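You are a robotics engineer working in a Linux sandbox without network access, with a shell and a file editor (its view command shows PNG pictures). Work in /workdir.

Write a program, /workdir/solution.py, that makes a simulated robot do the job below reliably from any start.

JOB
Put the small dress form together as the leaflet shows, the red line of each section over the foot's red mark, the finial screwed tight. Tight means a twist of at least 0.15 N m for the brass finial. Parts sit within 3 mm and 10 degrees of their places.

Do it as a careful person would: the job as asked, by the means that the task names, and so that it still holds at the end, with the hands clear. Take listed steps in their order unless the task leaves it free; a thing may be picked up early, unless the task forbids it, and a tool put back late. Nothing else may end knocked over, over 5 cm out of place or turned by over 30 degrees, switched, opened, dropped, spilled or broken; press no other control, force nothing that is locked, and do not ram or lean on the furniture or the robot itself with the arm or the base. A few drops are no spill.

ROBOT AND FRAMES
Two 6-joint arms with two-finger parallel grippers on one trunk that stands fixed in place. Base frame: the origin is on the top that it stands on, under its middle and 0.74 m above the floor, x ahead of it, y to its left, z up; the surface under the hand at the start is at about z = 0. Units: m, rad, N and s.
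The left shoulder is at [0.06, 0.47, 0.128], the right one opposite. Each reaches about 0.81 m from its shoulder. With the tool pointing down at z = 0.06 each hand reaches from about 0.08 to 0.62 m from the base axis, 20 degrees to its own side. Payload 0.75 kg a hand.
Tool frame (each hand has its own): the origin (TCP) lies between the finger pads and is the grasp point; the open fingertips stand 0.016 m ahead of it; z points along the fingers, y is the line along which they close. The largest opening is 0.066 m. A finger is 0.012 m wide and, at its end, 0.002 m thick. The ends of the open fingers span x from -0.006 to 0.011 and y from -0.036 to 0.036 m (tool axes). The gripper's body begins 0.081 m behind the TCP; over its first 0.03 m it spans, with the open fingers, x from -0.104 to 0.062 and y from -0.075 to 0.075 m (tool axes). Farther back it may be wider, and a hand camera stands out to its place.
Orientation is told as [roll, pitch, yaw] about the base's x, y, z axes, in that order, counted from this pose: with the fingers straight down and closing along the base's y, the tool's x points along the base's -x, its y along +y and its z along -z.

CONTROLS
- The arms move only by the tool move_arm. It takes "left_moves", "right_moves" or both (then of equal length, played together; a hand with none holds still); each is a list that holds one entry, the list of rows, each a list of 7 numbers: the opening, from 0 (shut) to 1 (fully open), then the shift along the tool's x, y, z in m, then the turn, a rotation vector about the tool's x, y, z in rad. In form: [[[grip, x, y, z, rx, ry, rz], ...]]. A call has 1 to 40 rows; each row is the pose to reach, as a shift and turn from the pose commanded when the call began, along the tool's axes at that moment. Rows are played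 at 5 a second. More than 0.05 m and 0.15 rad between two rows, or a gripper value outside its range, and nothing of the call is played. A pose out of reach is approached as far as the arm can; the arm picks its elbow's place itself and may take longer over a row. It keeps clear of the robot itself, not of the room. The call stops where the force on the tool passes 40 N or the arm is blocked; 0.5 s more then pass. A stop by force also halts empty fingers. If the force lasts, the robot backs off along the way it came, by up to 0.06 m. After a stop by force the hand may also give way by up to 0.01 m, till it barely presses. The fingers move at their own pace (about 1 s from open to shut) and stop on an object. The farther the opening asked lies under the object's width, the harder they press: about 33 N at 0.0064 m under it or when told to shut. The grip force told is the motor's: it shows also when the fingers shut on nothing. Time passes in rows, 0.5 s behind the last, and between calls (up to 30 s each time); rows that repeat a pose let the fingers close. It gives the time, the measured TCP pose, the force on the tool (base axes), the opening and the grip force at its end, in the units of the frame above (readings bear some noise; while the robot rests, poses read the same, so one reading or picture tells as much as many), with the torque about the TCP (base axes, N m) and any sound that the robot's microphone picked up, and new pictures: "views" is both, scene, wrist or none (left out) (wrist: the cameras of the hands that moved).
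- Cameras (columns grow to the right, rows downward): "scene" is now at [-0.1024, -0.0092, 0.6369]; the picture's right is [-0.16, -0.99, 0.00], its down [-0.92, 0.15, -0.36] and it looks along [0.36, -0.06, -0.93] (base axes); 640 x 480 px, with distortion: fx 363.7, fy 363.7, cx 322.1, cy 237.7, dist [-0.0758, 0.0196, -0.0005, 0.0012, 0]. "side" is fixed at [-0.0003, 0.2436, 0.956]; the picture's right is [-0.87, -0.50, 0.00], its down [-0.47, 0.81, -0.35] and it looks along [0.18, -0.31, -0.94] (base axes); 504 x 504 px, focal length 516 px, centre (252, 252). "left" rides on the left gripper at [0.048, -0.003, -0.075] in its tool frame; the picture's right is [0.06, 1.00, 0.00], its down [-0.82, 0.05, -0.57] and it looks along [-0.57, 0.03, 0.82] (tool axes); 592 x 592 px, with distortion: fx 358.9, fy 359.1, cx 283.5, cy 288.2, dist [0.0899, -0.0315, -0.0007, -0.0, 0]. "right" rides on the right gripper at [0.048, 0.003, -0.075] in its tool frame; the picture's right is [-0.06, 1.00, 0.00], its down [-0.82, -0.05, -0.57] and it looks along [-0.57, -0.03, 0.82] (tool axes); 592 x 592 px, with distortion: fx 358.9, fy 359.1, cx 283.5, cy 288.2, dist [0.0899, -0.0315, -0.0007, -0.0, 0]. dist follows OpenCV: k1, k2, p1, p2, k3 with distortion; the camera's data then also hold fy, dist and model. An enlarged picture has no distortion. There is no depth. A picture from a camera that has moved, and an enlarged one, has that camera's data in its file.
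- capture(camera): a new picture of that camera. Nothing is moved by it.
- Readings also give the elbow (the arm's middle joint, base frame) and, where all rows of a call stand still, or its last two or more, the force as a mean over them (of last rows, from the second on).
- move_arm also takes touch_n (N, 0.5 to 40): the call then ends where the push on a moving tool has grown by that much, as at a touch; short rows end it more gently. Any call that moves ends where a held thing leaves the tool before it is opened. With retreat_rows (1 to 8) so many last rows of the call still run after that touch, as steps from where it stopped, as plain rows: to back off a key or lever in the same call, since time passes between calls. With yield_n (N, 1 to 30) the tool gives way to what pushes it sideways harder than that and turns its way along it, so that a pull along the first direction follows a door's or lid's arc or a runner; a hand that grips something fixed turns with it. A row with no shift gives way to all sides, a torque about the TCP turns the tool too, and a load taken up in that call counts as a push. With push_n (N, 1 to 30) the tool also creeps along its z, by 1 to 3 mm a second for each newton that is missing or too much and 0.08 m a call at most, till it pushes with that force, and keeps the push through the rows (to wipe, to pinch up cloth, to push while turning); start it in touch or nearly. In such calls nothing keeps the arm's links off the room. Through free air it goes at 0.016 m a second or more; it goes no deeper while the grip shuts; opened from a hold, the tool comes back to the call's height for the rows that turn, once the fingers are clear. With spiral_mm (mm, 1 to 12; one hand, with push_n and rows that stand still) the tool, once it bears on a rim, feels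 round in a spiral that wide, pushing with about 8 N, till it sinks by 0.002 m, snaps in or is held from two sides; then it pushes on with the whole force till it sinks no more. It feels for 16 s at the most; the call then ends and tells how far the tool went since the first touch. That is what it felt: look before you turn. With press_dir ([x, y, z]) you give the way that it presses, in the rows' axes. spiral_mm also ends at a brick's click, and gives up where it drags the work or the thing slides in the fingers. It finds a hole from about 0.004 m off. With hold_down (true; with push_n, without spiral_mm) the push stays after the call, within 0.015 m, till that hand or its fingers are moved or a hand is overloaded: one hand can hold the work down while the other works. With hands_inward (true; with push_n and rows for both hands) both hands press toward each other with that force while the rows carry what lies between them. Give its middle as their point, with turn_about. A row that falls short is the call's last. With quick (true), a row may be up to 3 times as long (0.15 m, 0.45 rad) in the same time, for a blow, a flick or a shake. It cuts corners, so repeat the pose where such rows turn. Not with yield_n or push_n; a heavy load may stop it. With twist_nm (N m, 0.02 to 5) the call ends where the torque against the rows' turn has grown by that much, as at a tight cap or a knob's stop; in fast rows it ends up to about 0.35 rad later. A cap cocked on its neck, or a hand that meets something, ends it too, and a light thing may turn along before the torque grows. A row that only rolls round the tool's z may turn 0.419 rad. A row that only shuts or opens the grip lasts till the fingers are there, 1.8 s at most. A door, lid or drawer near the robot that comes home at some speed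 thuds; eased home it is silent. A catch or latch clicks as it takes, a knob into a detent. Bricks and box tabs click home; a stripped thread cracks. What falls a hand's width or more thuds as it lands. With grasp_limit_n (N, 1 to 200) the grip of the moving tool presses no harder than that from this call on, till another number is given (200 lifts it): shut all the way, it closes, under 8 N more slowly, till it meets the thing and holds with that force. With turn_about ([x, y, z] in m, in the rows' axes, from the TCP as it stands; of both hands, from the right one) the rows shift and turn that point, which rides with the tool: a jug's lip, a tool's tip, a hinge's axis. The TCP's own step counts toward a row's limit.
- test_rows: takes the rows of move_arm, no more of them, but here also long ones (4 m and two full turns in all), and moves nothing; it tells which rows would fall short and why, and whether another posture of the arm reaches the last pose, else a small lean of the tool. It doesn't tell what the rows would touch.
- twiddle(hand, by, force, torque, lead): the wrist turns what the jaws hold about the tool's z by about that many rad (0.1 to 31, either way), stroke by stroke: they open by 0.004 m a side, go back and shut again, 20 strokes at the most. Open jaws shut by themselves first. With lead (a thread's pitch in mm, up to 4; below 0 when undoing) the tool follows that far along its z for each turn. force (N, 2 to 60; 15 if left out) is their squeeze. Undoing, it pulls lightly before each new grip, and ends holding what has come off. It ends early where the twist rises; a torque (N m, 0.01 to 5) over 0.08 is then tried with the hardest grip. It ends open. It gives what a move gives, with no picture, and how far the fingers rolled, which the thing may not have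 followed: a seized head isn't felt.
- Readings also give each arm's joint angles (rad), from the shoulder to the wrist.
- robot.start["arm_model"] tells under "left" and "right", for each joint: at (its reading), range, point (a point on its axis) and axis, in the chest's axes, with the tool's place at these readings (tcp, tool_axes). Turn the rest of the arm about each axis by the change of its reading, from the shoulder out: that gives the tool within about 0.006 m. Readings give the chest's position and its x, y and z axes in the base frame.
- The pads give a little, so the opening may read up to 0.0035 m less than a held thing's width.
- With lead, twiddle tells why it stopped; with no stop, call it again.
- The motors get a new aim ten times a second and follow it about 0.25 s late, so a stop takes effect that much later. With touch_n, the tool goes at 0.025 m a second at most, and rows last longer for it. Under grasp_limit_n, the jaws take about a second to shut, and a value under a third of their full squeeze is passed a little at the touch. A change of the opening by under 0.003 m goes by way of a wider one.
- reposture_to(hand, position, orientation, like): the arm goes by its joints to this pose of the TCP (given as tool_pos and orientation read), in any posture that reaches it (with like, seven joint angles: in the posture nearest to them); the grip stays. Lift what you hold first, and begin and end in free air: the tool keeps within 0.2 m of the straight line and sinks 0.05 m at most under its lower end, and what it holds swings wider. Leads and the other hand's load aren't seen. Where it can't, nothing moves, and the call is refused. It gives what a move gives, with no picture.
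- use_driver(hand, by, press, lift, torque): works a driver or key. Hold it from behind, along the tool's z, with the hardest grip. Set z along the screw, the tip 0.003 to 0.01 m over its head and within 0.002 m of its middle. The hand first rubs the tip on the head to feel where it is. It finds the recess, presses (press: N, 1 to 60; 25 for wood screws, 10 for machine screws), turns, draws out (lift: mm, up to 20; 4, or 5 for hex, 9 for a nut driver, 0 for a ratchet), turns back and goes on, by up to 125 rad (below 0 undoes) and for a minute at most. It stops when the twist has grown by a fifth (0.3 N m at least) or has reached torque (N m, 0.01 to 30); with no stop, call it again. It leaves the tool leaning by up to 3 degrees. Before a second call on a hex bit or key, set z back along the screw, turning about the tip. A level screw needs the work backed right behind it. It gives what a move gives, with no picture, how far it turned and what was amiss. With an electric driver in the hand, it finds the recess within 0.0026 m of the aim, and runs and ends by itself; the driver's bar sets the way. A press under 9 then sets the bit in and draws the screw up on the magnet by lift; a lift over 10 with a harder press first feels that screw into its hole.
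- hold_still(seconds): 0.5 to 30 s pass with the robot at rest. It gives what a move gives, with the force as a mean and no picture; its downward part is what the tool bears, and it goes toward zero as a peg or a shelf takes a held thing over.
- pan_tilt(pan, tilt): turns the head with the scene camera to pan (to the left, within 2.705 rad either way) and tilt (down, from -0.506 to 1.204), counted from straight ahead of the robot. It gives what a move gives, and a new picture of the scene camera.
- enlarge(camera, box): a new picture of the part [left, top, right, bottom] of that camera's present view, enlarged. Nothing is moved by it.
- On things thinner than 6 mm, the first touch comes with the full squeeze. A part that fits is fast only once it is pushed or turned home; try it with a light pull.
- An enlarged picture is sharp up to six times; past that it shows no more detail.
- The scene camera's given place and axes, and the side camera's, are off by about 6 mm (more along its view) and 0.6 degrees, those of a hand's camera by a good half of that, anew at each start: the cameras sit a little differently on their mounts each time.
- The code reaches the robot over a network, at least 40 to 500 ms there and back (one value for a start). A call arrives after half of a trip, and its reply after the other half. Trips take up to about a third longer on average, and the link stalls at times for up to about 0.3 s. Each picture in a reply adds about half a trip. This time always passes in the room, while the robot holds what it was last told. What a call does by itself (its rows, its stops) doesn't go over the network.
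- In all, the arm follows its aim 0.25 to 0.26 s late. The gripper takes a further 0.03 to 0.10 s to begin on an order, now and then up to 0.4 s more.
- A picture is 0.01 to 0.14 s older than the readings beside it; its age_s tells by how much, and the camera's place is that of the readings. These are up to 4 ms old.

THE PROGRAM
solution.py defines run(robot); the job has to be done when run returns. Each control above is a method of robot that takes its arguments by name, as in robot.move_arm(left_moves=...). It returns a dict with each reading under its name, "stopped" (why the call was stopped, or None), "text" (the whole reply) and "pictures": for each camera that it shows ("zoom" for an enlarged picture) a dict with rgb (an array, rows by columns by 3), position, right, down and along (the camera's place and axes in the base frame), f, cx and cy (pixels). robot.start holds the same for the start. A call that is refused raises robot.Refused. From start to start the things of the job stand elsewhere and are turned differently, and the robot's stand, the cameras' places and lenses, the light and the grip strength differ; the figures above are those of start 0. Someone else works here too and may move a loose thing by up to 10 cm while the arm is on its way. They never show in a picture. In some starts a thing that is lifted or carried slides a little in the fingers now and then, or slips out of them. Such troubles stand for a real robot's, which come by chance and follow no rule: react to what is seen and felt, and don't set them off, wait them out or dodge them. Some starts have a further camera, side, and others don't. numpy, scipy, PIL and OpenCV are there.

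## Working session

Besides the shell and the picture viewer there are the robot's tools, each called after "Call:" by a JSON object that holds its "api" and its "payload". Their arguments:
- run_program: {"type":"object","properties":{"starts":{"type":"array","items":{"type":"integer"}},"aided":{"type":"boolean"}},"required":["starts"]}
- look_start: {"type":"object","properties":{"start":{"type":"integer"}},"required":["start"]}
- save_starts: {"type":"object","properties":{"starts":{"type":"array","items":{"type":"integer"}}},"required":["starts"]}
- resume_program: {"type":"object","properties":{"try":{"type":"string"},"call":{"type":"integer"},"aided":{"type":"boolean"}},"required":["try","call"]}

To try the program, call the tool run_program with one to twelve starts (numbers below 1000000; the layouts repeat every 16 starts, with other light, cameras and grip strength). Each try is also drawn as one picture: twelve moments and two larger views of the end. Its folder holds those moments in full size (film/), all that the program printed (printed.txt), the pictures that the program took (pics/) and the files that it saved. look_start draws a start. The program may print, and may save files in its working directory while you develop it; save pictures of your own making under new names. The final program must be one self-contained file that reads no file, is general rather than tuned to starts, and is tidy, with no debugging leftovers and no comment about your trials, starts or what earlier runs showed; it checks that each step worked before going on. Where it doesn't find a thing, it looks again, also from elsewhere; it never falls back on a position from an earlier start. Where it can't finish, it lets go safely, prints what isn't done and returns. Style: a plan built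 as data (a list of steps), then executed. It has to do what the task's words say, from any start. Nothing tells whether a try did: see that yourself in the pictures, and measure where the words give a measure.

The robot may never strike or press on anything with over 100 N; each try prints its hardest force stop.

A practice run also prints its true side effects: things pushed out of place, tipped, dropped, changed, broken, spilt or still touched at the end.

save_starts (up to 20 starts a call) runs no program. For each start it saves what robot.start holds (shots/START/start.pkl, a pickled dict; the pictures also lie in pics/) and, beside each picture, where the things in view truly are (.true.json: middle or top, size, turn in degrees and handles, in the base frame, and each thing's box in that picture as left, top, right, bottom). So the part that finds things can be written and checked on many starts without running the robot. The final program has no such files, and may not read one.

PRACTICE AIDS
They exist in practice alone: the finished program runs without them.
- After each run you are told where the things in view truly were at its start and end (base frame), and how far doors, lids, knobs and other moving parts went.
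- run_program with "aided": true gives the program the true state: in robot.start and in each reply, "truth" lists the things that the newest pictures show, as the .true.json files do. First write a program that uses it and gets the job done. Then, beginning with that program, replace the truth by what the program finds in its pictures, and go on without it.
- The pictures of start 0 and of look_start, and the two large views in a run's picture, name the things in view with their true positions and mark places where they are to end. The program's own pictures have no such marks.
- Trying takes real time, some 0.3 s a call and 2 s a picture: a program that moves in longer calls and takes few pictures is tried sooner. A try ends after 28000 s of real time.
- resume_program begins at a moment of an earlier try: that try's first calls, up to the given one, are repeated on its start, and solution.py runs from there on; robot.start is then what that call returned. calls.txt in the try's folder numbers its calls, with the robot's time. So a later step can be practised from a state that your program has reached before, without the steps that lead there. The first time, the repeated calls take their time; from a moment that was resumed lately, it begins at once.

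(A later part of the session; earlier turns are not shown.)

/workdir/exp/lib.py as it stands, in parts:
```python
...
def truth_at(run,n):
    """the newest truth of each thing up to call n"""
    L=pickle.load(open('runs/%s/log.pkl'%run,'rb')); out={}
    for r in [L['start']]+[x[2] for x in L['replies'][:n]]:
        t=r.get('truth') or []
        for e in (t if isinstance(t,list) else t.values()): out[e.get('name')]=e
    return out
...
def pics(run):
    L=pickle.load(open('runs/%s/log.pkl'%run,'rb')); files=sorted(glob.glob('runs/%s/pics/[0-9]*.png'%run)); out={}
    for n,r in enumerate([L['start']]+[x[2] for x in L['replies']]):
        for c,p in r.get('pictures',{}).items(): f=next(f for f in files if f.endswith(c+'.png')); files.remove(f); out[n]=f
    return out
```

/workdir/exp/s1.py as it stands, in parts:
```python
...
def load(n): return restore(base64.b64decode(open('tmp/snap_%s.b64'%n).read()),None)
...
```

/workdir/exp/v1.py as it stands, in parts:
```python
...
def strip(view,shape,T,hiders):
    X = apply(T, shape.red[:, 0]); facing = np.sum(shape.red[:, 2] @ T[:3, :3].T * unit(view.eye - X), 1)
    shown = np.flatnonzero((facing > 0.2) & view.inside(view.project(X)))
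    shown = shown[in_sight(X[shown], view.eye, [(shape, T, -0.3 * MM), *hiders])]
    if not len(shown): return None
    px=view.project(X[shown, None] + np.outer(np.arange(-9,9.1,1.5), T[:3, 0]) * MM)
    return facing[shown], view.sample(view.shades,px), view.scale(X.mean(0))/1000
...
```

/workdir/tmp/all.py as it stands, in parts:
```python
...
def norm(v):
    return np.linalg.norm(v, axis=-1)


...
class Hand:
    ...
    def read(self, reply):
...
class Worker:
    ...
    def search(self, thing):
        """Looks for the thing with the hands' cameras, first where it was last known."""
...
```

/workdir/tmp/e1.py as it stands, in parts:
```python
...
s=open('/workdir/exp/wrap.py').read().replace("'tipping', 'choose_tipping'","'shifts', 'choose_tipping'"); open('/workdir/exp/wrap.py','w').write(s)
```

```bash
cd /workdir && export LC_ALL=C OMP_NUM_THREADS=1; cat > tmp/q.py <<'EOF'
import re,glob,pickle,numpy as np
for d in sorted(glob.glob('runs/01[689]_*')+glob.glob('runs/020_*')):
    L=open(d+'/notes.txt').read().split('\n'); ev=[]
    for i,l in enumerate(L):
        if ('LINE_UP' in l or 'SET_DOWN' in l):
            for m in L[i+1:i+3]:
                g=re.search(r'see hand (\w+) (\w+) .*\(([^)]*)\)\(([^)]*)\)$',m)
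                if g:
                    v=np.array(g.group(3).split(),float); w=np.array(g.group(4).split(),float)
                    if np.linalg.norm(v)>2.0 or np.linalg.norm(w)>5: ev.append('%s@%s:%.0fmm/%.0fd'%(g.group(1)[:4],m[:3].strip(),np.linalg.norm(v),np.linalg.norm(w)))
                    break
        if 'STOPPED' in l and 'left the tool' in l: ev.append('DROP@'+l[:3].strip())
    P=pickle.load(open(d+'/log.pkl','rb'))
    ff=max(max(r[2].get('left_finger_force',0),r[2].get('right_finger_force',0)) for r in P['replies'])
    print(d[5:],'F%.0f'%ff,' '.join(ev))
EOF
python tmp/q.py
```

```text
016_start32 F34 
016_start33 F34 
016_start34 F25 DROP@415
016_start35 F34 neck@234:2mm/0d
016_start38 F34 
016_start40 F34 bust@221:5mm/2d
016_start41 F34 
016_start42 F29 hip@128:5mm/2d wais@179:2mm/2d DROP@304
016_start44 F26 
016_start45 F29 
018_start43 F26 
018_start46 F27 pole@52:3mm/3d wais@172:6mm/2d bust@199:3mm/3d
018_start47 F34 
018_start48 F34 
018_start50 F0 
018_start52 F24 hip@213:4mm/3d wais@262:4mm/4d DROP@394
018_start54 F23 
018_start55 F34 hip@125:7mm/2d DROP@289
018_start56 F29 
018_start57 F34 pole@54:3mm/1d hip@104:2mm/2d neck@204:1mm/6d fini@315:4mm/1d DROP@358
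018_start58 F34 
018_start61 F34 
019_start47 F34 
019_start49 F23 
019_start50 F30 hip@111:5mm/3d plat@255:1mm/6d
019_start51 F33 pole@52:3mm/3d
019_start52 F24 colu@95:2mm/2d
019_start54 F23 
019_start57 F34 pole@53:3mm/1d hip@107:3mm/2d hip@125:7mm/1d DROP@293 DROP@318
019_start60 F24 DROP@220
019_start61 F34 neck@233:3mm/2d
019_start62 F23 hip@109:4mm/3d wais@188:3mm/1d bust@219:2mm/2d neck@249:3mm/1d
019_start63 F34 
019_start64 F34 bust@195:6mm/4d DROP@269
020_start37 F32 
020_start52 F24 hip@106:8mm/6d DROP@327
020_start53 F26 
020_start61 F34 DROP@149
```

```bash
cd /workdir && export LC_ALL=C OMP_NUM_THREADS=1; grep -H "TROUBLE" runs/019_*/notes.txt runs/020*/notes.txt | sed 's/runs\///; s/\/notes.txt//' | cut -c1-170 | grep -v "019_start61\|020_start61\|020_start53" ; cat tools_n.sh
```

```text
019_start50:239 TROUBLE the left hand was unable to reach a pose
019_start52: 74 TROUBLE the column isn't where it was
019_start52:139 TROUBLE the right hand is held up
019_start52:173 TROUBLE the right hand is held up
019_start52:222 TROUBLE the right hand is held up
019_start52:286 TROUBLE the right hand is held up
019_start52:374 TROUBLE the right hand is held up
019_start52:460 TROUBLE the right hand is held up
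019_start52:547 TROUBLE the right hand is held up
019_start52:613 TROUBLE the hip isn't seen in the fingers
019_start52:619 TROUBLE the left hand was stopped in row 4 (left hand): the force on the tool passed its limit at 45 N (the readings are from after the stop); the command
019_start52:708 TROUBLE the right hand is held up
019_start52:797 TROUBLE the right hand is held up
019_start52:885 TROUBLE the right hand is held up
019_start52:934 TROUBLE the hip isn't seen in the fingers
019_start52:936 TROUBLE the left hand was stopped in row 8 (left hand): the force on the tool passed its limit at 43 N (the readings are from after the stop); the command
019_start57:284 TROUBLE there is no room to take the finial
019_start57:293 TROUBLE the right hand was stopped in row 10 (right hand): the held thing left the tool; the commanded pose is now the measured one
019_start57:318 TROUBLE the right hand was stopped in row 3 (right hand): the held thing left the tool; the commanded pose is now the measured one
019_start57:334 TROUBLE there is no room to take the finial
019_start60:220 TROUBLE the right hand was stopped in row 9 (right hand): the held thing left the tool; the commanded pose is now the measured one
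019_start60:301 TROUBLE no good hold on the bust was reached
019_start60:348 TROUBLE the bust can't be pushed to a better place
019_start60:350 TROUBLE the bust can't be pushed to a better place
019_start60:352 TROUBLE the bust can't be pushed to a better place
019_start60:354 TROUBLE the bust can't be pushed to a better place
019_start60:356 TROUBLE the bust can't be pushed to a better place
019_start60:358 TROUBLE the bust can't be pushed to a better place
019_start60:360 TROUBLE the bust can't be pushed to a better place
019_start60:362 TROUBLE the bust can't be pushed to a better place
019_start60:364 TROUBLE the bust can't be pushed to a better place
019_start60:366 TROUBLE the bust can't be pushed to a better place
019_start62:126 TROUBLE the hip isn't seen in the fingers
019_start62:128 TROUBLE the left hand was stopped in row 8 (left hand): the force on the tool passed its limit at 40 N (the readings are from after the stop); the command
019_start62:290 TROUBLE there is no room to take the plate
019_start62:461 TROUBLE the finial took a twist of only 0.19 N m
019_start63:107 TROUBLE the hip isn't where it was
019_start64:269 TROUBLE the left hand was stopped in row 19 (left hand): the held thing left the tool; the commanded pose is now the measured one
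020_start37:123 TROUBLE the fingers closed to 45 mm on the hip
020_start37:298 TROUBLE the bust doesn't stand up
020_start37:380 TROUBLE the bust doesn't stand up
020_start37:395 TROUBLE the bust can't be pushed to a better place
020_start37:397 TROUBLE the bust can't be pushed to a better place
020_start37:399 TROUBLE the bust can't be pushed to a better place
020_start37:401 TROUBLE the bust can't be pushed to a better place
020_start37:403 TROUBLE the bust can't be pushed to a better place
020_start37:405 TROUBLE the bust can't be pushed to a better place
020_start37:407 TROUBLE the bust can't be pushed to a better place
020_start37:409 TROUBLE the bust can't be pushed to a better place
020_start37:411 TROUBLE the bust can't be pushed to a better place
020_start37:413 TROUBLE the bust can't be pushed to a better place
020_start52:106 TROUBLE the hip isn't seen in the fingers
020_start52:110 TROUBLE the left hand was stopped in row 7 (left hand): the force on the tool passed its limit at 43 N (the readings are from after the stop); the command
020_start52:327 TROUBLE the right hand was stopped in row 1 (right hand): the held thing left the tool; the commanded pose is now the measured one
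020_start52:343 TROUBLE there is no room to take the finial
#!/bin/sh
# notes of run $1 between calls $2 and $3, leaving out sightings of things other than those matching $4
awk -v a=$2 -v b=$3 '$1>=a && $1<=b' runs/$1/notes.txt | awk -v k="${4:-zzz}" '!/ see / || $4 ~ k' | cut -c1-135
```

```bash
cd /workdir && export LC_ALL=C OMP_NUM_THREADS=1; ./tools_n.sh 020_start52 98 116 'hip'; echo; ./tools_n.sh 019_start62 105 135 'hip'; grep -h "force on the tool passed" runs/020_start52/notes.txt | head -1
```

```text
 98    see hand hip True 0.85 n243 d0.7 (-0.7 1.0 0.4)(-0.3 -0.0 0.1)
 99   move left 1 to (240 154 84) err (0.7 -0.6 -1.7)(0.0 0.1 -0.1) F (2 -2 1)
100   move left 1 to (225 157 33) err (-0.3 0.5 0.6)(0.2 -0.0 0.0) F (-1 0 -0)
101   move left 1 to (226 156 33) err (0.5 -0.1 0.3)(-0.2 -0.1 -0.0) F (0 -0 -1)
102   grip left 0.0 -> 54.2
103   move left 1 to (226 156 70) err (0.2 -0.0 -3.3)(0.2 0.2 -0.2) F (-0 1 -1)
104    see hand hip True 0.81 n244 d1.9 (-0.5 -0.2 0.2)(-0.5 -0.1 0.5)
104 SET_DOWN left  348s
105   move left 1 to (139 198 72) err (-0.4 -0.4 -0.7)(-0.0 -0.1 0.1) F (-1 -1 -1)
106    see hand hip False 0.39 n245 d1.1 first 0.16 (-1.1 -1.3 -8.3)(-2.2 -5.8 1.0)
106 TROUBLE the hip isn't seen in the fingers
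106 RECOVER 356s
106 PUT_BACK left 356s
107   move left 1 to (227 156 74) err (0.6 -0.2 0.9)(0.0 -0.0 0.0) F (0 -2 0)
108   move left 1 to (225 155 48) err (-1.5 -1.4 5.1)(-0.4 0.1 0.3) F (-0 2 8)
109   move left 1 to (225 154 48) err (-1.4 -1.8 4.5)(-0.7 0.1 0.3) F (0 1 13)
110 move_arm STOPPED stopped in row 7 (left hand): the force on the tool passed its limit at 43 N (the readings are from after the stop
110 TROUBLE the left hand was stopped in row 7 (left hand): the force on the tool passed its limit at 43 N (the readings are from after
110 LET_GO left 372s
111   grip left 66.0 -> 66.0
112   move left 1 to (239 154 102) err (-0.2 0.1 1.1)(0.1 0.1 0.4) F (0 -0 -0)
113   move left 1 to (328 471 280) err (-1.4 1.0 2.0)(-0.2 0.2 0.3) F (1 -0 0)
114 FIT hip 382s
114 CHECK_TABLE 382s

105   grip left 0.0 -> 54.2
106   move left 1 to (295 280 69) err (-0.2 0.8 -2.8)(0.1 0.2 -0.0) F (1 -0 -2)
107    see hand hip True 0.88 n241 d1.9 (-0.0 0.3 0.2)(-0.1 0.2 -0.1)
107 SET_DOWN left  502s
108   move left 1 to (360 239 64) err (0.1 -0.4 0.2)(-0.1 0.2 -0.0) F (2 -1 -1)
109    see hand hip True 0.85 n242 d1.1 (-0.3 -0.3 -4.2)(2.2 -1.4 -0.2)
110   move left 1 to (361 240 34) err (1.3 -0.2 0.5)(-0.1 -0.2 0.0) F (1 -1 -1)
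111   move left 1 to (360 240 29) err (0.2 0.1 1.1)(0.1 -0.1 -0.1) F (0 1 3)
111 LET_GO left 514s
112   grip left 66.0 -> 66.0
113   move left 1 to (353 230 79) err (-1.1 0.4 -3.2)(0.2 0.2 -0.1) F (-1 1 -2)
114    see hand hip True 0.92 n224 d2.1 (0.3 0.3 -1.0)(-0.8 -0.6 -0.1)
115   move left 1 to (330 470 277) err (-0.6 -0.4 -0.6)(0.1 -0.1 -0.1) F (1 0 -0)
115 CHECK_TABLE 528s
117    see scene hip True 0.83 n98 d0.6 (-0.1 -0.1 -0.0)(0.0 0.0 -0.0)
117  choose hip left angle 56 (-1.7 1.2 24.1) direct
117 PICK  hip  532s
117 APPROACH  hip 532s
118   grip left 66.0 -> 66.0
119   move left 1 to (384 281 56) err (0.1 -0.1 1.4)(-0.0 -0.0 -0.2) F (1 -1 0)
120    see hand hip True 0.90 n137 d1.1 (-0.6 -0.6 1.3)(-0.2 0.1 0.0)
121   move left 1 to (361 243 25) err (-0.6 0.5 0.8)(-0.1 -0.1 -0.1) F (-3 -0 -0)
122   move left 1 to (362 242 24) err (0.7 -0.3 -0.5)(0.1 0.1 0.1) F (-2 0 0)
123   move left 1 to (362 242 24) err (0.7 -0.2 -0.3)(0.0 0.0 -0.0) F (1 -0 1)
124   grip left 0.0 -> 54.2
125   move left 1 to (362 243 62) err (0.1 0.7 -2.1)(-0.1 0.4 -0.2) F (1 -0 -1)
126    see hand hip False 0.28 n105 d1.9 first 0.13 (-16.8 -14.1 6.3)(7.7 -3.3 -9.4)
126 TROUBLE the hip isn't seen in the fingers
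126 RECOVER 557s
126 PUT_BACK left 557s
127   move left 1 to (362 242 65) err (0.3 0.6 0.7)(0.1 -0.4 0.1) F (1 -0 -1)
128 move_arm STOPPED stopped in row 8 (left hand): the force on the tool passed its limit at 40 N (the readings are from after the stop
128 TROUBLE the left hand was stopped in row 8 (left hand): the force on the tool passed its limit at 40 N (the readings are from after
128 LET_GO left 562s
129   grip left 66.0 -> 66.0
130   move left 1 to (386 281 87) err (-0.3 0.2 -4.3)(-0.0 0.4 0.2) F (0 0 -1)
131   move left 1 to (330 469 275) err (-0.3 -0.8 -2.8)(0.2 -0.0 -0.1) F (0 -0 -1)
132 FIT hip 574s
132 CHECK_TABLE 574s
110 move_arm STOPPED stopped in row 7 (left hand): the force on the tool passed its limit at 43 N (the readings are from after the stop); the commanded pose is now the measured one
```

```bash
cd /workdir && export LC_ALL=C OMP_NUM_THREADS=1; cat > tmp/q.py <<'EOF'
exec(open('exp/lib.py').read())
ims=[]
for run,a,b in (('020_start52',104,106),('019_start62',107,126),('019_start52',613,934)):
    P=pics(run); L=pickle.load(open('runs/%s/log.pkl'%run,'rb'))
    for n in (a,b):
        r=L['replies'][n-1][2]; t=truth_at(run,n)['hip section']
        print(run,n,P[n],r['left_tool_pos'],r['left_grip_width'],{k:t[k] for k in t if k not in ('box','name','size')})
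        ims.append(cv2.resize(cv2.imread(P[n]),(400,400)))
cv2.imwrite('tmp/o.png',np.vstack([np.hstack(ims[:3]),np.hstack(ims[3:])]))
EOF
python tmp/q.py
```

```text
Traceback (most recent call last):
  File "/workdir/tmp/q.py", line 7, in <module>
    print(run,n,P[n],r['left_tool_pos'],r['left_grip_width'],{k:t[k] for k in t if k not in ('box','name','size')})
                     ~^^^^^^^^^^^^^^^^^
KeyError: 'left_tool_pos'
```

View /workdir/tmp/o.png

```text
The path /workdir/tmp/o.png does not exist. Please provide a valid path.
```

```bash
cd /workdir && export LC_ALL=C OMP_NUM_THREADS=1; sed -i "s/r=L\['replies'\]\[n-1\]\[2\]/r=L['replies'][n-2][2]/" tmp/q.py; python tmp/q.py
```

```text
020_start52 104 runs/020_start52/pics/129_left.png [0.2242, 0.1485, 0.0672] 0.0542 {'centre': [0.226, 0.153, 0.07], 'yaw': 171.0, 'tilt': 0, 'foot_top_z': [0.045, 0.095]}
020_start52 106 runs/020_start52/pics/131_left.png [0.1353, 0.1907, 0.0691] 0.054 {'centre': [0.14, 0.195, 0.056], 'yaw': 59.0, 'tilt': 9, 'foot_top_z': [0.025, 0.088]}
019_start62 107 runs/019_start62/pics/135_left.png [0.2925, 0.2624, 0.0682] 0.0542 {'centre': [0.299, 0.271, 0.07], 'yaw': -37.0, 'tilt': 0, 'foot_top_z': [0.045, 0.095]}
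019_start62 126 runs/019_start62/pics/156_left.png [0.3786, 0.2335, 0.0688] 0.048 {'centre': [0.362, 0.223, 0.025], 'yaw': -116.0, 'tilt': 0, 'foot_top_z': [0.0, 0.05]}
019_start52 613 runs/019_start52/pics/669_left.png [0.1377, 0.1906, 0.071] 0.0536 {'centre': [0.143, 0.196, 0.055], 'yaw': 59.0, 'tilt': 3, 'foot_top_z': [0.027, 0.083]}
019_start52 934 runs/019_start52/pics/997_left.png [0.1404, 0.1947, 0.0718] 0.0536 {'centre': [0.142, 0.198, 0.054], 'yaw': 59.0, 'tilt': 0, 'foot_top_z': [0.029, 0.079]}
```

View /workdir/tmp/o.png

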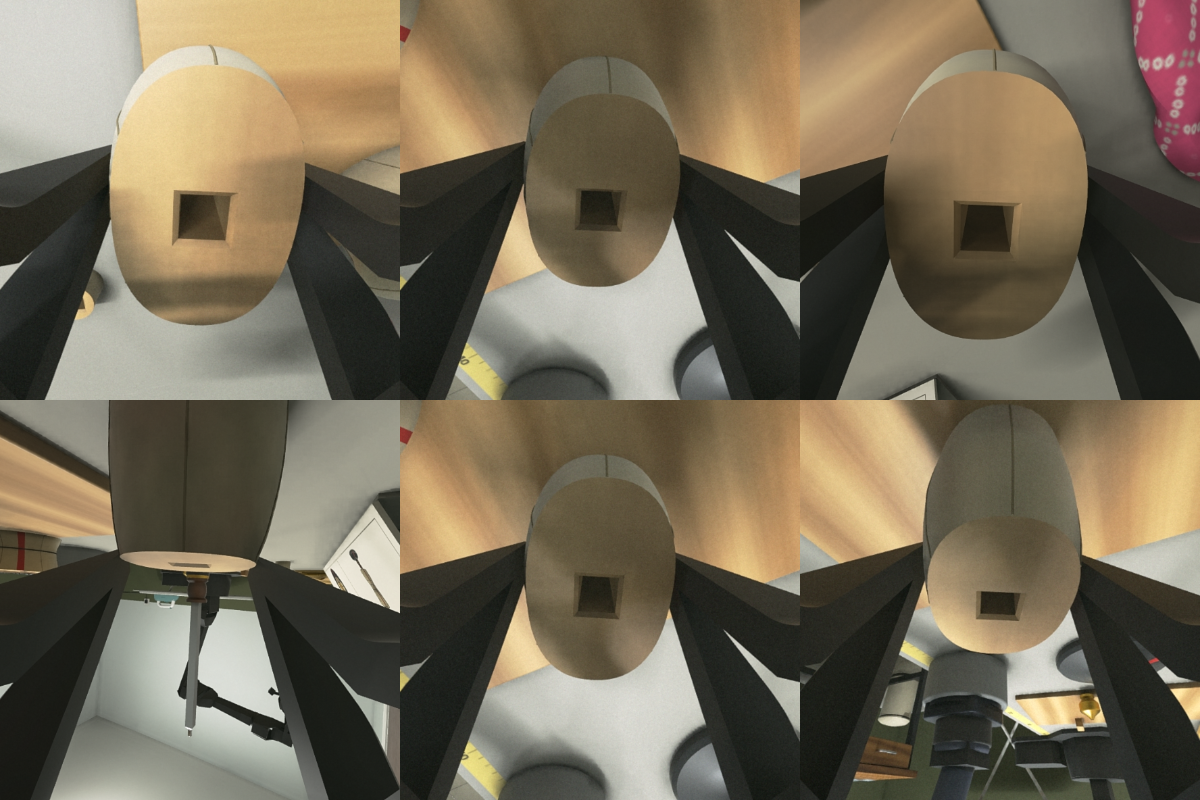

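```bash
cd /workdir && export LC_ALL=C OMP_NUM_THREADS=1; ls runs/019_start62 | head; cat runs/019_start62/printed.txt | tail -12; ./tools_n.sh 019_start62 395 520 'zzz' | grep "twist\|TIGHTEN\|GRIP_ANEW\|TROUBLE\|red lines\|RUN_DOWN\|roll True" | cut -c1-70 | tr '\n' ';' | cut -c1-3000; cat tmp/ed.py
```

```text
calls.txt
film
film.png
log.pkl
notes.txt
pics
printed.txt
solution.py
Trying to slide on the hip section: the hip isn't seen in the fingers.
Trying to slide on the neck plate: there is no room to take the plate.
Trying to screw the finial on: the finial took a twist of only 0.19 N m.
The dress form is put together.
calls 571 real 1970s cpu 132s troubles 4
396   twist 0.149 q5 0.72 (214.5 -53.5 292.2);399   twist 0.190 q5 1.00 (214.7 -53.4 292.2);402   twist 0.060 q5 1.18 (214.5 -53.2 291.9);403 GRIP_ANEW right finial 1479s;409   twist 0.165 q5 -2.48 (216.0 -53.5 292.0);412   twist 0.140 q5 -2.23 (216.2 -54.3 290.3);415   twist 0.150 q5 -1.95 (216.8 -54.4 290.4);418   twist 0.090 q5 -1.67 (217.4 -54.8 290.4);419 GRIP_ANEW right finial 1529s;428   twist 0.145 q5 -2.47 (217.1 -53.1 290.7);431   twist 0.120 q5 -2.20 (218.3 -53.7 290.7);432 GRIP_ANEW right finial 1563s;440   twist 0.135 q5 -2.47 (217.0 -53.5 291.0);443   twist 0.105 q5 -2.19 (217.4 -54.5 290.4);444 GRIP_ANEW right finial 1595s;451   twist 0.055 q5 -2.47 (217.7 -54.7 290.4);452 GRIP_ANEW right finial 1618s;460   twist 0.170 q5 -2.48 (218.9 -54.5 291.2);461 TROUBLE the finial took a twist of only 0.19 N m;474 GRIP_ANEW right finial 1682s;479 RUN_DOWN right finial 1693s;480   roll True q5 -2.62 (216.5 -54.8 292.8);480 TIGHTEN right finial 1696s;482   twist 0.130 q5 -2.35 (216.8 -54.6 292.5);485   twist 0.130 q5 -2.09 (218.1 -55.1 292.5);486 GRIP_ANEW right finial 1719s;492   twist 0.110 q5 -2.51 (217.8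 -54.6 290.7);495   twist 0.225 q5 -2.26 (217.9 -54.9 288.8);496 GRIP_ANEW right finial 1752s;505   twist 0.155 q5 -2.68 (216.1 -54.2 290.8);506 GRIP_ANEW right finial 1780s;513   twist 0.195 q5 -2.54 (217.4 -52.9 292.0);516   twist 0.066 q5 -2.40 (218.3 -52.9 291.2);517 GRIP_ANEW right finial 1813s;
import re
def sub(f,a,b,n=1):
    p='/workdir/src/'+f; s=open(p).read(); assert s.count(a)>=1,(f,a[:60]); assert n!=1 or s.count(a)==1,(f,'many',a[:60]); open(p,'w').write(s.replace(a,b))
def cut(f,a,b,new):
    """replace from the start of a up to (not including) b; b=None: to the end"""
    p='/workdir/src/'+f; s=open(p).read(); i=s.index(a); j=len(s) if b is None else s.index(b,i); open(p,'w').write(s[:i]+new+s[j:])
```

```bash
cd /workdir && export LC_ALL=C OMP_NUM_THREADS=1; cat > tmp/q.py <<'EOF'
exec(open('exp/lib.py').read())
for run in ('019_start62','019_start49','019_start54','019_start47'):
    L=pickle.load(open('runs/%s/log.pkl'%run,'rb')); print(run)
    lines=[l for l in L['lines'] if 'TIGHTEN' in l]; n0=int(lines[0][:3])
    out=[]
    for n in range(n0-6,len(L['replies'])):
        nm,k,r=L['replies'][n]
        t={e['name']:e for e in r.get('truth') or []}
        if nm=='capture' and 'brass finial' in t:
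            e=t['brass finial']; f=t.get('iron foot',{}); p=t.get('square pole',{})
            out.append('%d:y%s z%s f%s p%s'%(n,e.get('yaw'),e['centre'][2],f.get('yaw'),p.get('yaw')))
        if nm=='hold_still':
            h='right' if r['right_finger_force']>5 else 'left'
            out.append('[T%.2f F%.0f w%.1f fz%.0f]'%(r[h+'_torque'][2],r[h+'_finger_force'],r[h+'_grip_width']*1000,r[h+'_ft_force'][2]))
    print(' '.join(out)[:2600]); 
print(e)
EOF
python tmp/q.py
```

```text
019_start62
387:y-98.0 z0.287 f-3.0 p82.0 [T0.12 F22 w25.7 fz3] 393:y87.0 z0.287 f-3.0 p82.0 [T0.10 F22 w25.7 fz6] 396:y75.0 z0.287 f-3.0 p82.0 [T0.16 F22 w25.7 fz6] 399:y61.0 z0.287 f-3.0 p82.0 [T0.09 F22 w24.8 fz8] 402:y59.0 z0.287 f-3.0 p83.0 405:y59.0 z0.286 f-3.0 p84.0 [T0.13 F21 w25.7 fz10] 409:y50.0 z0.286 f-3.0 p81.0 [T0.13 F22 w26.0 fz11] 412:y46.0 z0.286 f-3.0 p81.0 [T0.13 F22 w25.7 fz-1] 415:y46.0 z0.286 f-3.0 p81.0 [T0.08 F22 w24.5 fz4] 418:y47.0 z0.287 f-3.0 p83.0 421:y48.0 z0.286 f-3.0 p84.0 [T0.11 F22 w25.7 fz9] 428:y45.0 z0.286 f-3.0 p81.0 [T0.12 F22 w25.1 fz9] 431:y44.0 z0.286 f-3.0 p81.0 434:y45.0 z0.286 f-3.0 p83.0 [T0.15 F22 w25.7 fz9] 440:y43.0 z0.286 f-3.0 p81.0 [T0.12 F23 w25.4 fz0] 443:y42.0 z0.287 f-5.0 p80.0 446:y43.0 z0.286 f-5.0 p81.0 [T0.06 F22 w25.7 fz10] 451:y41.0 z0.286 f-5.0 p79.0 454:y41.0 z0.286 f-5.0 p80.0 [T0.17 F22 w25.4 fz9] 460:y40.0 z0.286 f-6.0 p79.0 470:y41.0 z0.286 f-6.0 p80.0 476:y41.0 z0.286 f-6.0 p80.0 [T0.09 F22 w25.7 fz5] 482:y39.0 z0.286 f-6.0 p79.0 [T0.12 F22 w25.4 fz6] 485:y39.0 z0.286 f-6.0 p79.0 488:y39.0 z0.286 f-6.0 p80.0 [T0.10 F22 w25.4 fz8] 492:y38.0 z0.286 f-6.0 p79.0 [T0.20 F22 w23.9 fz1] 495:y31.0 z0.287 f-6.0 p80.0 498:y32.0 z0.286 f-6.0 p81.0 [T0.12 F22 w25.7 fz2] 505:y30.0 z0.286 f-6.0 p79.0 508:y30.0 z0.286 f-6.0 p79.0 [T0.16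 F22 w25.7 fz8] 513:y29.0 z0.286 f-6.0 p78.0 [T0.04 F22 w25.1 fz10] 516:y29.0 z0.286 f-6.0 p79.0 519:y30.0 z0.286 f-6.0 p80.0 [T0.17 F22 w25.7 fz12] 523:y28.0 z0.286 f-6.0 p78.0 [T0.08 F22 w24.8 fz3] 526:y29.0 z0.286 f-6.0 p80.0 529:y29.0 z0.286 f-6.0 p80.0 [T0.12 F22 w25.7 fz7] 534:y27.0 z0.286 f-6.0 p78.0 [T0.13 F22 w25.1 fz6] 537:y27.0 z0.286 f-6.0 p79.0 540:y27.0 z0.286 f-6.0 p80.0 [T0.09 F22 w25.1 fz0] 544:y25.0 z0.286 f-7.0 p78.0 547:y25.0 z0.286 f-7.0 p78.0 [T0.17 F22 w25.7 fz5] 552:y24.0 z0.286 f-7.0 p77.0 [T0.10 F22 w25.4 fz6] 555:y25.0 z0.286 f-7.0 p78.0 558:y25.0 z0.286 f-7.0 p79.0 566:y31.0 z0.286 f-7.0 p84.0
019_start49
312:y-96.0 z0.287 f-91.0 p-95.0 [T0.06 F22 w25.6 fz10] 317:y82.0 z0.287 f-91.0 p-95.0 [T0.14 F22 w25.6 fz-1] 320:y70.0 z0.287 f-91.0 p-95.0 [T0.13 F22 w25.6 fz-0] 323:y55.0 z0.287 f-91.0 p-96.0 [T0.09 F22 w22.8 fz4] 326:y56.0 z0.287 f-91.0 p-92.0 329:y56.0 z0.286 f-91.0 p-92.0 [T0.11 F22 w24.4 fz1] 336:y50.0 z0.287 f-92.0 p-97.0 339:y50.0 z0.286 f-92.0 p-97.0 [T0.12 F22 w25.6 fz8] 344:y49.0 z0.286 f-92.0 p-97.0 [T0.16 F21 w26.0 fz0] 347:y44.0 z0.286 f-92.0 p-98.0 [T0.15 F22 w25.2 fz-0] 350:y44.0 z0.287 f-92.0 p-97.0 353:y45.0 z0.286 f-92.0 p-96.0 [T0.08 F22 w25.6 fz8] 358:y43.0 z0.286 f-92.0 p-97.0 361:y44.0 z0.286 f-92.0 p-97.0 [T0.14 F22 w25.2 fz6] 367:y43.0 z0.287 f-92.0 p-97.0 370:y44.0 z0.286 f-92.0 p-96.0 [T0.13 F22 w25.2 fz10] 375:y42.0 z0.286 f-92.0 p-97.0 378:y43.0 z0.286 f-92.0 p-96.0 [T-0.02 F22 w24.8 fz2] 383:y43.0 z0.286 f-92.0 p-97.0 386:y43.0 z0.286 f-92.0 p-97.0 [T0.02 F22 w25.6 fz6] 391:y42.0 z0.286 f-92.0 p-98.0 [T0.14 F22 w25.6 fz7] 394:y37.0 z0.286 f-92.0 p-98.0 397:y38.0 z0.286 f-92.0 p-97.0 403:y44.0 z0.286 f-92.0 p-91.0
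019_start54
348:y-153.0 z0.287 f174.0 p-101.0 [T0.10 F22 w25.8 fz9] 353:y127.0 z0.287 f174.0 p-102.0 [T0.13 F22 w25.8 fz8] 356:y117.0 z0.287 f174.0 p-102.0 [T0.10 F22 w25.8 fz8] 359:y116.0 z0.287 f174.0 p-102.0 [T0.09 F22 w25.5 fz8] 362:y110.0 z0.286 f174.0 p-102.0 [T0.15 F22 w25.8 fz5] 365:y95.0 z0.286 f174.0 p-102.0 [T0.11 F22 w25.8 fz1] 368:y86.0 z0.286 f173.0 p-103.0 371:y87.0 z0.286 f173.0 p-102.0 [T0.13 F22 w25.8 fz6] 375:y85.0 z0.286 f173.0 p-103.0 [T0.11 F22 w25.8 fz9] 378:y78.0 z0.286 f173.0 p-103.0 381:y79.0 z0.286 f173.0 p-102.0 [T0.00 F23 w24.3 fz8] 385:y79.0 z0.286 f173.0 p-102.0 388:y82.0 z0.286 f173.0 p-99.0 [T0.02 F22 w25.1 fz0] 393:y79.0 z0.286 f173.0 p-102.0 396:y81.0 z0.286 f173.0 p-100.0 [T0.04 F22 w25.5 fz7] 401:y78.0 z0.286 f173.0 p-103.0 404:y79.0 z0.286 f173.0 p-102.0 [T0.06 F22 w25.5 fz8] 409:y78.0 z0.286 f173.0 p-103.0 [T-0.01 F22 w25.1 fz1] 412:y78.0 z0.286 f173.0 p-102.0 415:y79.0 z0.286 f173.0 p-102.0 [T0.06 F22 w24.3 fz-0] 422:y69.0 z0.286 f172.0 p-103.0 425:y69.0 z0.286 f172.0 p-102.0 433:y77.0 z0.286 f172.0 p-95.0
019_start47
335:y-58.0 z0.287 f-106.0 p-111.0 [T0.12 F33 w25.5 fz11] 341:y135.0 z0.287 f-107.0 p-112.0 [T0.13 F33 w25.5 fz0] 344:y121.0 z0.287 f-107.0 p-112.0 [T0.19 F34 w25.5 fz0] 347:y108.0 z0.286 f-107.0 p-113.0 [T0.17 F33 w25.5 fz4] 350:y101.0 z0.286 f-107.0 p-113.0 [T0.19 F33 w25.5 fz11] 353:y90.0 z0.286 f-107.0 p-113.0 [T0.16 F33 w25.5 fz12] 356:y85.0 z0.286 f-107.0 p-113.0 359:y86.0 z0.286 f-107.0 p-111.0 367:y94.0 z0.286 f-107.0 p-103.0
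{'name': 'brass finial', 'centre': [0.215, 0.064, 0.286], 'size': [0.027, 0.027, 0.03], 'yaw': 94.0, 'tilt': 0, 'foot_top_z': [0.271, 0.301]}
```

```bash
cd /workdir && export LC_ALL=C OMP_NUM_THREADS=1; cat mkres.sh exp/blob.py exp/x_rest.py; cat exp/x_screw2.py; cat exp/snap.py; for r in 013_start16 014_start1 015_start16; do echo == $r; tail -30 runs/$r/printed.txt | cut -c1-160; done
```

```text
#!/bin/sh
# usage: mkres.sh snap.b64 exp.py  : builds a solution that restores the snapshot and calls experiment(builder)
export LC_ALL=C
{ cat src/*.py exp/wrap.py; echo "_SNAP = '$(cat $1)'"; cat $2; cat <<'E2'

def _run(robot):
    experiment(restore(base64.b64decode(_SNAP), robot))
E2
} > solution.py
python -m py_compile solution.py
import pickle,base64,sys
L=pickle.load(open('runs/%s/log.pkl'%sys.argv[1],'rb')); n,blob=L['snaps'][int(sys.argv[2])]
open('tmp/blob.b64','w').write(base64.b64encode(blob).decode()); print('call',n)
def experiment(b):
    for s in PLAN[STEP:]:
        if not carry_out(b,s): break

def experiment(b):
    hand, cell = b.hands[1], b.cell
    def show(tag):
        r = _LOG['replies'][-1][2]
        print(tag, 'z %.1f' % (hand.T[2, 3] * 1000), 'q5 %.3f' % hand.linkage.read[5], 'lag %.2f' % ((joints_for(inverse(hand.base) @ hand.aim)[5] - hand.linkage.read[5]) / DEG), 'T', r['right_torque'][2], (r['stopped'] or '')[:20], end=' ')
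    def truth(view=None):
        cell.capture(hand)
        t = {x['name']: x for x in _LOG['replies'][-1][2]['truth']}
        print([t[n]['yaw'] for n in ('brass finial', 'square pole', 'iron foot', 'neck plate') if n in t])
    def roll(to, step, dz=0.0, **o):
        a = to - joints_for(inverse(hand.base) @ hand.aim)[5]; n = int(abs(a) / step) + 1
        hand.play(np.array([hand.aim @ pose(about_z(a * k / n), UP * dz * k / n) for k in range(1, n + 1)]), **o)
    hand.play(np.array([hand.aim @ pose(None, UP * 2 * MM)] * 3))
    try:
        for k in range(10):
            roll(2.8, 0.41, 0.9 * MM, twist_nm=0.12)
            hand.open_to(0.036)
            roll(-2.8, 0.41)
            hand.open_to(0)
    except Trouble as t:
        show(str(k)); truth()
        for k in range(22):
            hand.play(np.array([hand.aim @ pose(about_z(0.04 * j)) for j in (1, 2, 2)])); show('more'); truth()
        hand.open_to(0.036); show('open'); truth()
# usage: snap.py RUN CALL  -> tmp/snap.b64 (by replay)
exec(open('exp/replay.py').read())
b=replay('runs/'+sys.argv[1],int(sys.argv[2]))
open('tmp/snap_%s_%s.b64'%(sys.argv[1],sys.argv[2]),'w').write(base64.b64encode(snapshot(b)).decode())
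print('\n'.join(_LOG['lines'][-8:]))
== 013_start16
7 z 292.5 q5 -1.277 lag -0.11 T 0.0 stopped in row 5 (ri [151.0, -95.0, 176.0]
more z 292.4 q5 -1.207 lag 0.43 T -0.02  [147.0, -95.0, 172.0]
more z 292.6 q5 -1.128 lag 0.54 T 0.13  [142.0, -95.0, 171.0]
more z 292.6 q5 -1.051 lag 0.70 T 0.19  [138.0, -95.0, 171.0]
more z 292.6 q5 -0.976 lag 0.95 T 0.12  [134.0, -95.0, 170.0]
more z 292.6 q5 -0.894 lag 0.84 T 0.15  [129.0, -95.0, 170.0]
more z 292.7 q5 -0.811 lag 0.67 T 0.14  [124.0, -95.0, 170.0]
more z 292.6 q5 -0.733 lag 0.77 T 0.13  [120.0, -95.0, 170.0]
more z 292.7 q5 -0.651 lag 0.71 T 0.18  [115.0, -95.0, 169.0]
more z 292.7 q5 -0.576 lag 0.99 T 0.21  [111.0, -95.0, 169.0]
more z 292.6 q5 -0.496 lag 0.94 T 0.2  [106.0, -95.0, 169.0]
more z 292.6 q5 -0.416 lag 0.95 T 0.2  [102.0, -95.0, 169.0]
more z 292.6 q5 -0.336 lag 0.95 T 0.19  [97.0, -95.0, 169.0]
more z 292.6 q5 -0.253 lag 0.77 T 0.16  [92.0, -98.0, 167.0]
more z 292.6 q5 -0.178 lag 1.06 T 0.22  [88.0, -99.0, 165.0]
more z 292.6 q5 -0.100 lag 1.19 T 0.19  [84.0, -100.0, 164.0]
more z 292.5 q5 -0.019 lag 1.11 T 0.21  [79.0, -100.0, 163.0]
more z 292.4 q5 0.062 lag 1.08 T 0.2  [75.0, -101.0, 163.0]
more z 292.4 q5 0.137 lag 1.37 T 0.25  [71.0, -101.0, 162.0]
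more z 292.4 q5 0.221 lag 1.12 T 0.28  [66.0, -101.0, 162.0]
more z 292.4 q5 0.306 lag 0.87 T 0.09  [61.0, -105.0, 158.0]
more z 292.4 q5 0.383 lag 1.04 T 0.27  [61.0, -105.0, 158.0]
more z 292.4 q5 0.469 lag 0.70 T 0.1  [61.0, -105.0, 159.0]
open z 294.0 q5 0.481 lag -0.03 T 0.02  [62.0, -105.0, 159.0]
calls 77 real 244s cpu 3s troubles 1
== 014_start1
{'stopped': None, 'text': "left hand would fall short: row 30, 31, 32, 33, 34, 35, 36, 37, 38, 39 (row 30: the arm would meet the robot's body; short by 0.007 m
{'stopped': None, 'text': "left hand would fall short: row 29, 30, 31, 32, 33, 34, 35, 36, 37, 38, 39 (row 29: the arm would meet the robot's body; short by 0.0
{'stopped': None, 'text': "left hand would fall short: row 29, 30, 31, 32, 33, 34, 35, 36, 37, 38, 39 (row 29: the arm would meet the robot's body; short by 0.0
calls 424 real 335s cpu 6s troubles 0
== 015_start16
EXC Trouble('the finial took a twist of only 0.14 N m')
calls 73 real 215s cpu 11s troubles 1
```

```bash
cd /workdir && export LC_ALL=C OMP_NUM_THREADS=1; ls exp; cat runs/012_start16/printed.txt | cut -c1-600 | head -30; grep -l twiddle exp/*.py old/*/*.py; grep -h -i "twiddle" runs/011*/notes.txt | head
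```

```text
a1.py
an.py
base.py
blob.py
c1.py
cal1.py
cal2.py
cal3.py
cal4.py
dev.py
e1.py
e2.py
e3.py
e4.py
k2.py
k3.py
k4.py
k5.py
k6.py
kin.py
l.py
l2.py
l3.py
l4.py
lib.py
m1.py
m2.py
p1.py
p2.py
p3.py
p4.py
r1.py
r2.py
r3.py
r4.py
r5.py
r6.py
replay.py
s1.py
s2.py
s3.py
s4.py
s5.py
s6.py
s7.py
shapes0.py
snap.py
t1.py
t2.py
t3.py
t4.py
t5.py
t6.py
v1.py
v2.py
wrap.py
x_free.py
x_keep.py
x_knock.py
x_rest.py
x_screw1.py
x_screw2.py
x_screw3.py
x_tip.py
press t1022 (121.3 -28.1 298.6) q5 -0.51 aim -0.51 F (0.5 5.7 6.0) Tz -0.02 w 25.6 
turn t1024 (121.0 -28.6 298.2) q5 2.79 aim 2.80 F (1.1 3.0 0.1) Tz -0.02 w 25.6 
open t1026 (120.8 -28.4 298.2) q5 2.80 aim 2.80 F (0.3 0.9 0.0) Tz -0.02 w 35.7 
    truth [('brass ', 0.277, [0.119, -0.034], -4.0, 0), ('iron f', 0.0, [0.119, -0.034], -95.0, 0), ('neck p', 0.263, [0.119, -0.034], 171.0, 0)]
shut t1031 (121.0 -29.1 295.9) q5 -2.79 aim -2.80 F (-0.1 -0.1 -0.2) Tz -0.01 w 24.8 
turn t1035 (120.8 -28.8 295.7) q5 2.79 aim 2.80 F (-1.1 -0.8 0.0) Tz 0.01 w 24.6 
open t1037 (120.4 -28.7 295.7) q5 2.80 aim 2.80 F (-0.5 2.7 0.9) Tz 0.03 w 35.7 
    truth [('brass ', 0.276, [0.12, -0.034], 36.0, 0), ('iron f', 0.0, [0.119, -0.034], -95.0, 0), ('neck p', 0.263, [0.119, -0.034], 170.0, 0)]
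shut t1042 (120.9 -29.1 295.6) q5 -2.79 aim -2.80 F (-0.1 1.1 -0.6) Tz -0.01 w 25.0 
turn t1046 (121.3 -28.6 294.4) q5 2.79 aim 2.80 F (-0.7 -1.6 0.4) Tz 0.01 w 24.8 
open t1047 (120.9 -28.6 294.5) q5 2.80 aim 2.80 F (0.1 1.5 2.0) Tz -0.01 w 35.7 
    truth [('brass ', 0.275, [0.12, -0.034], 76.0, 0), ('iron f', 0.0, [0.119, -0.034], -95.0, 0), ('neck p', 0.263, [0.119, -0.034], 170.0, 0)]
shut t1052 (121.4 -28.9 293.7) q5 -2.80 aim -2.80 F (-0.6 -1.4 -0.5) Tz -0.02 w 24.4 
turn t1057 (121.5 -29.6 293.0) q5 2.79 aim 2.80 F (0.3 -2.4 -1.2) Tz 0.02 w 24.1 
open t1058 (121.3 -29.1 293.6) q5 2.80 aim 2.80 F (-0.3 -3.4 -3.1) Tz 0.03 w 36.1 
    truth [('brass ', 0.274, [0.12, -0.034], 116.0, 0), ('iron f', 0.0, [0.119, -0.034], -95.0, 0), ('neck p', 0.263, [0.119, -0.034], 170.0, 0)]
shut t1063 (120.1 -29.2 294.4) q5 -2.79 aim -2.80 F (0.1 0.4 0.2) Tz -0.03 w 25.2 
turn t1067 (120.5 -28.5 291.7) q5 2.79 aim 2.80 F (0.4 0.5 0.8) Tz 0.04 w 24.4 
open t1069 (120.1 -28.7 291.7) q5 2.81 aim 2.80 F (0.9 3.9 1.2) Tz -0.02 w 36.3 
    truth [('brass ', 0.274, [0.12, -0.034], 160.0, 0), ('iron f', 0.0, [0.119, -0.034], -95.0, 0), ('neck p', 0.263, [0.119, -0.034], 170.0, 0)]
shut t1074 (121.0 -28.7 294.5) q5 -2.79 aim -2.80 F (0.6 4.2 4.9) Tz 0.01 w 25.8 
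turn t1078 (120.7 -28.8 294.3) q5 2.79 aim 2.80 F (1.1 0.2 -0.5) Tz 0.02 w 25.6 
open t1080 (120.5 -29.3 294.4) q5 2.80 aim 2.80 F (0.8 1.3 1.6) Tz 0.00 w 35.7 
    truth [('brass ', 0.273, [0.12, -0.034], -157.0, 0), ('iron f', 0.0, [0.119, -0.034], -95.0, 0), ('neck p', 0.263, [0.119, -0.034], 170.0, 0)]
shut t1084 (120.6 -28.9 293.5) q5 -2.79 aim -2.80 F (0.0 1.6 -0.3) Tz 0.00 w 25.6 
turn t1089 (120.8 -29.0 292.7) q5 2.80 aim 2.80 F (-0.1 2.3 0.4) Tz 0.04 w 25.6 
open t1090 (120.6 -29.0 292.7) q5 2.80 aim 2.80 F (-0.7 1.8 0.4) Tz -0.02 w 35.7 
    truth [('brass ', 0.272, [0.12, -0.034], -116.0, 0), ('iron f', 0.0, [0.119, -0.034], -95.0, 0), ('neck p', 0.263, [0.119, -0.034], 169.0, 0)]
shut t1095 (120.6 -29.2 293.0) q5 -2.80 aim -2.80 F (0.1 0.3 -0.5) Tz -0.02 w 26.0 
the right hand was stopped in row 9 (right hand): the torque grew by the amount asked; the commanded pose is now the measured one t1099 (120.9 -30.2 292.8) q5 -0.57 aim -0.57 F (-0.5 -2.9 -0.6) Tz 0.01 w 26.0 stopped in row 9 (right hand): the torque grew by the amount asked; the commanded pose is now the measured one
old/src_ctx4/p_form.py
464 twiddle STOPPED it turns too hard, or the strokes slip, at about 0.28 N m
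466 twiddle STOPPED the arm has no room for the strokes
468 twiddle STOPPED the grip shut on nothing
470 twiddle STOPPED the twist at the wrist rose to the torque asked for
472 twiddle STOPPED the twist at the wrist rose to the torque asked for
```

```bash
cd /workdir && export LC_ALL=C OMP_NUM_THREADS=1; cat > tmp/q.py <<'EOF'
import re,glob,pickle,numpy as np
for d in sorted(glob.glob('runs/019_*')+glob.glob('runs/020_*')):
    P=pickle.load(open(d+'/log.pkl','rb')); A={1:[],-1:[]}
    for l in P['lines']:
        m=re.match(r' *(\d+)   roll False q5 (-?2\.7\d)',l)
        if m:
            nm,k,r=P['replies'][int(m.group(1))-1]; h='left' if 'left_moves' in k else 'right'
            q=r[h+'_joint angles'][6]*(-1 if h=='left' else 1); s=1 if float(m.group(2))>0 else -1
            if abs(abs(q)-2.75)<.03: A[s].append((2.75-abs(q),r[h+'_torque'][2]))
    if A[1]: print(d[5:],h,' | '.join('%+d n%d lag %.4f±%.4f T %.3f±%.3f'%(s,len(A[s]),*(f(np.array(A[s])[:,i]) for i in (0,1) for f in (np.mean,np.std))) for s in A))
EOF
python tmp/q.py; cat old/src_ctx4/p_form.py | grep -n -A22 "def screw_on" | head -50; grep -h -B3 -A3 "twiddle" runs/011*/notes.txt | cut -c1-150 | head -40
```

```text
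019_start47 left +1 n7 lag 0.0109±0.0024 T 0.023±0.018 | -1 n7 lag 0.0137±0.0027 T -0.003±0.016
019_start49 right +1 n7 lag 0.0129±0.0029 T 0.020±0.015 | -1 n14 lag 0.0042±0.0075 T -0.005±0.024
019_start50 left +1 n7 lag 0.0117±0.0024 T 0.023±0.016 | -1 n7 lag 0.0119±0.0032 T -0.010±0.024
019_start51 left +1 n7 lag 0.0131±0.0035 T 0.020±0.019 | -1 n9 lag 0.0113±0.0030 T 0.001±0.023
019_start54 left +1 n7 lag 0.0134±0.0022 T 0.019±0.028 | -1 n13 lag 0.0081±0.0040 T -0.007±0.027
019_start57 left +1 n7 lag 0.0146±0.0018 T 0.019±0.018 | -1 n7 lag 0.0106±0.0020 T -0.016±0.018
019_start62 right +1 n7 lag 0.0157±0.0023 T 0.029±0.018 | -1 n20 lag -0.0026±0.0131 T -0.001±0.019
019_start63 left +1 n7 lag 0.0120±0.0029 T 0.024±0.028 | -1 n7 lag 0.0107±0.0024 T -0.001±0.026
019_start64 right +1 n7 lag 0.0144±0.0014 T 0.024±0.016 | -1 n9 lag 0.0082±0.0039 T 0.008±0.019
020_start52 right +1 n7 lag 0.0133±0.0027 T 0.023±0.017 | -1 n7 lag 0.0123±0.0019 T -0.007±0.017
244:    def screw_on(self, joint):
245-        self.locate(joint)
246-        hand = self.fetch(joint)
247-        tool_at = self.bring_over(hand, joint)
248-        hand.glide(tool_at(joint.run - 3 * MM), 0.15, free=False)
249-        self.check_hold(hand)
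250-        for _ in range(5):
251-            reply = self.cell.call("twiddle", hand=hand.side, by=31, force=15, torque=0.3, lead=1.0)
252-            print(reply["stopped"], reply["text"][:330], hand.T[:3, 3])
253-            self.cell.capture(hand)
254-        hand.lose_aim()
255-        self.let_go(hand, self.pole)
256-        self.withdraw(hand)
257-
258-    def recover(self):
259-        """Gets both hands empty and clear: a part that is on its way down stays there, another is put back."""
260-        entered, self.entered = self.entered, None
261-        for hand in self.hands:
262-            if hand.held and not entered:
263-                with suppress(Trouble):
264-                    self.put_back(hand)
265-            if hand.held or hand.grip == 0:
266-                thing = hand.held
461   move right 1 to (121 -26 308) err (0.4 2.4 1.8)(0.5 -0.1 0.1) F (1 6 3)
462   move right 1 to (121 -28 300) err (0.4 -0.1 0.6)(-0.0 -0.1 0.1) F (1 1 -0)
463    see hand finial True 0.81 n69 d1.1 first 0.79 (-0.1 0.1 -0.1)(-0.0 0.2 0.2)
464 twiddle STOPPED it turns too hard, or the strokes slip, at about 0.28 N m
466 twiddle STOPPED the arm has no room for the strokes
468 twiddle STOPPED the grip shut on nothing
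470 twiddle STOPPED the twist at the wrist rose to the torque asked for
472 twiddle STOPPED the twist at the wrist rose to the torque asked for
473 LET_GO right pole 1635s
474   grip right 44.7 -> 44.5
475   move right 1 to (120 -18 282) err (0.9 2.2 -1.5)(-0.2 -0.2 -0.3) F (1 3 2)
```

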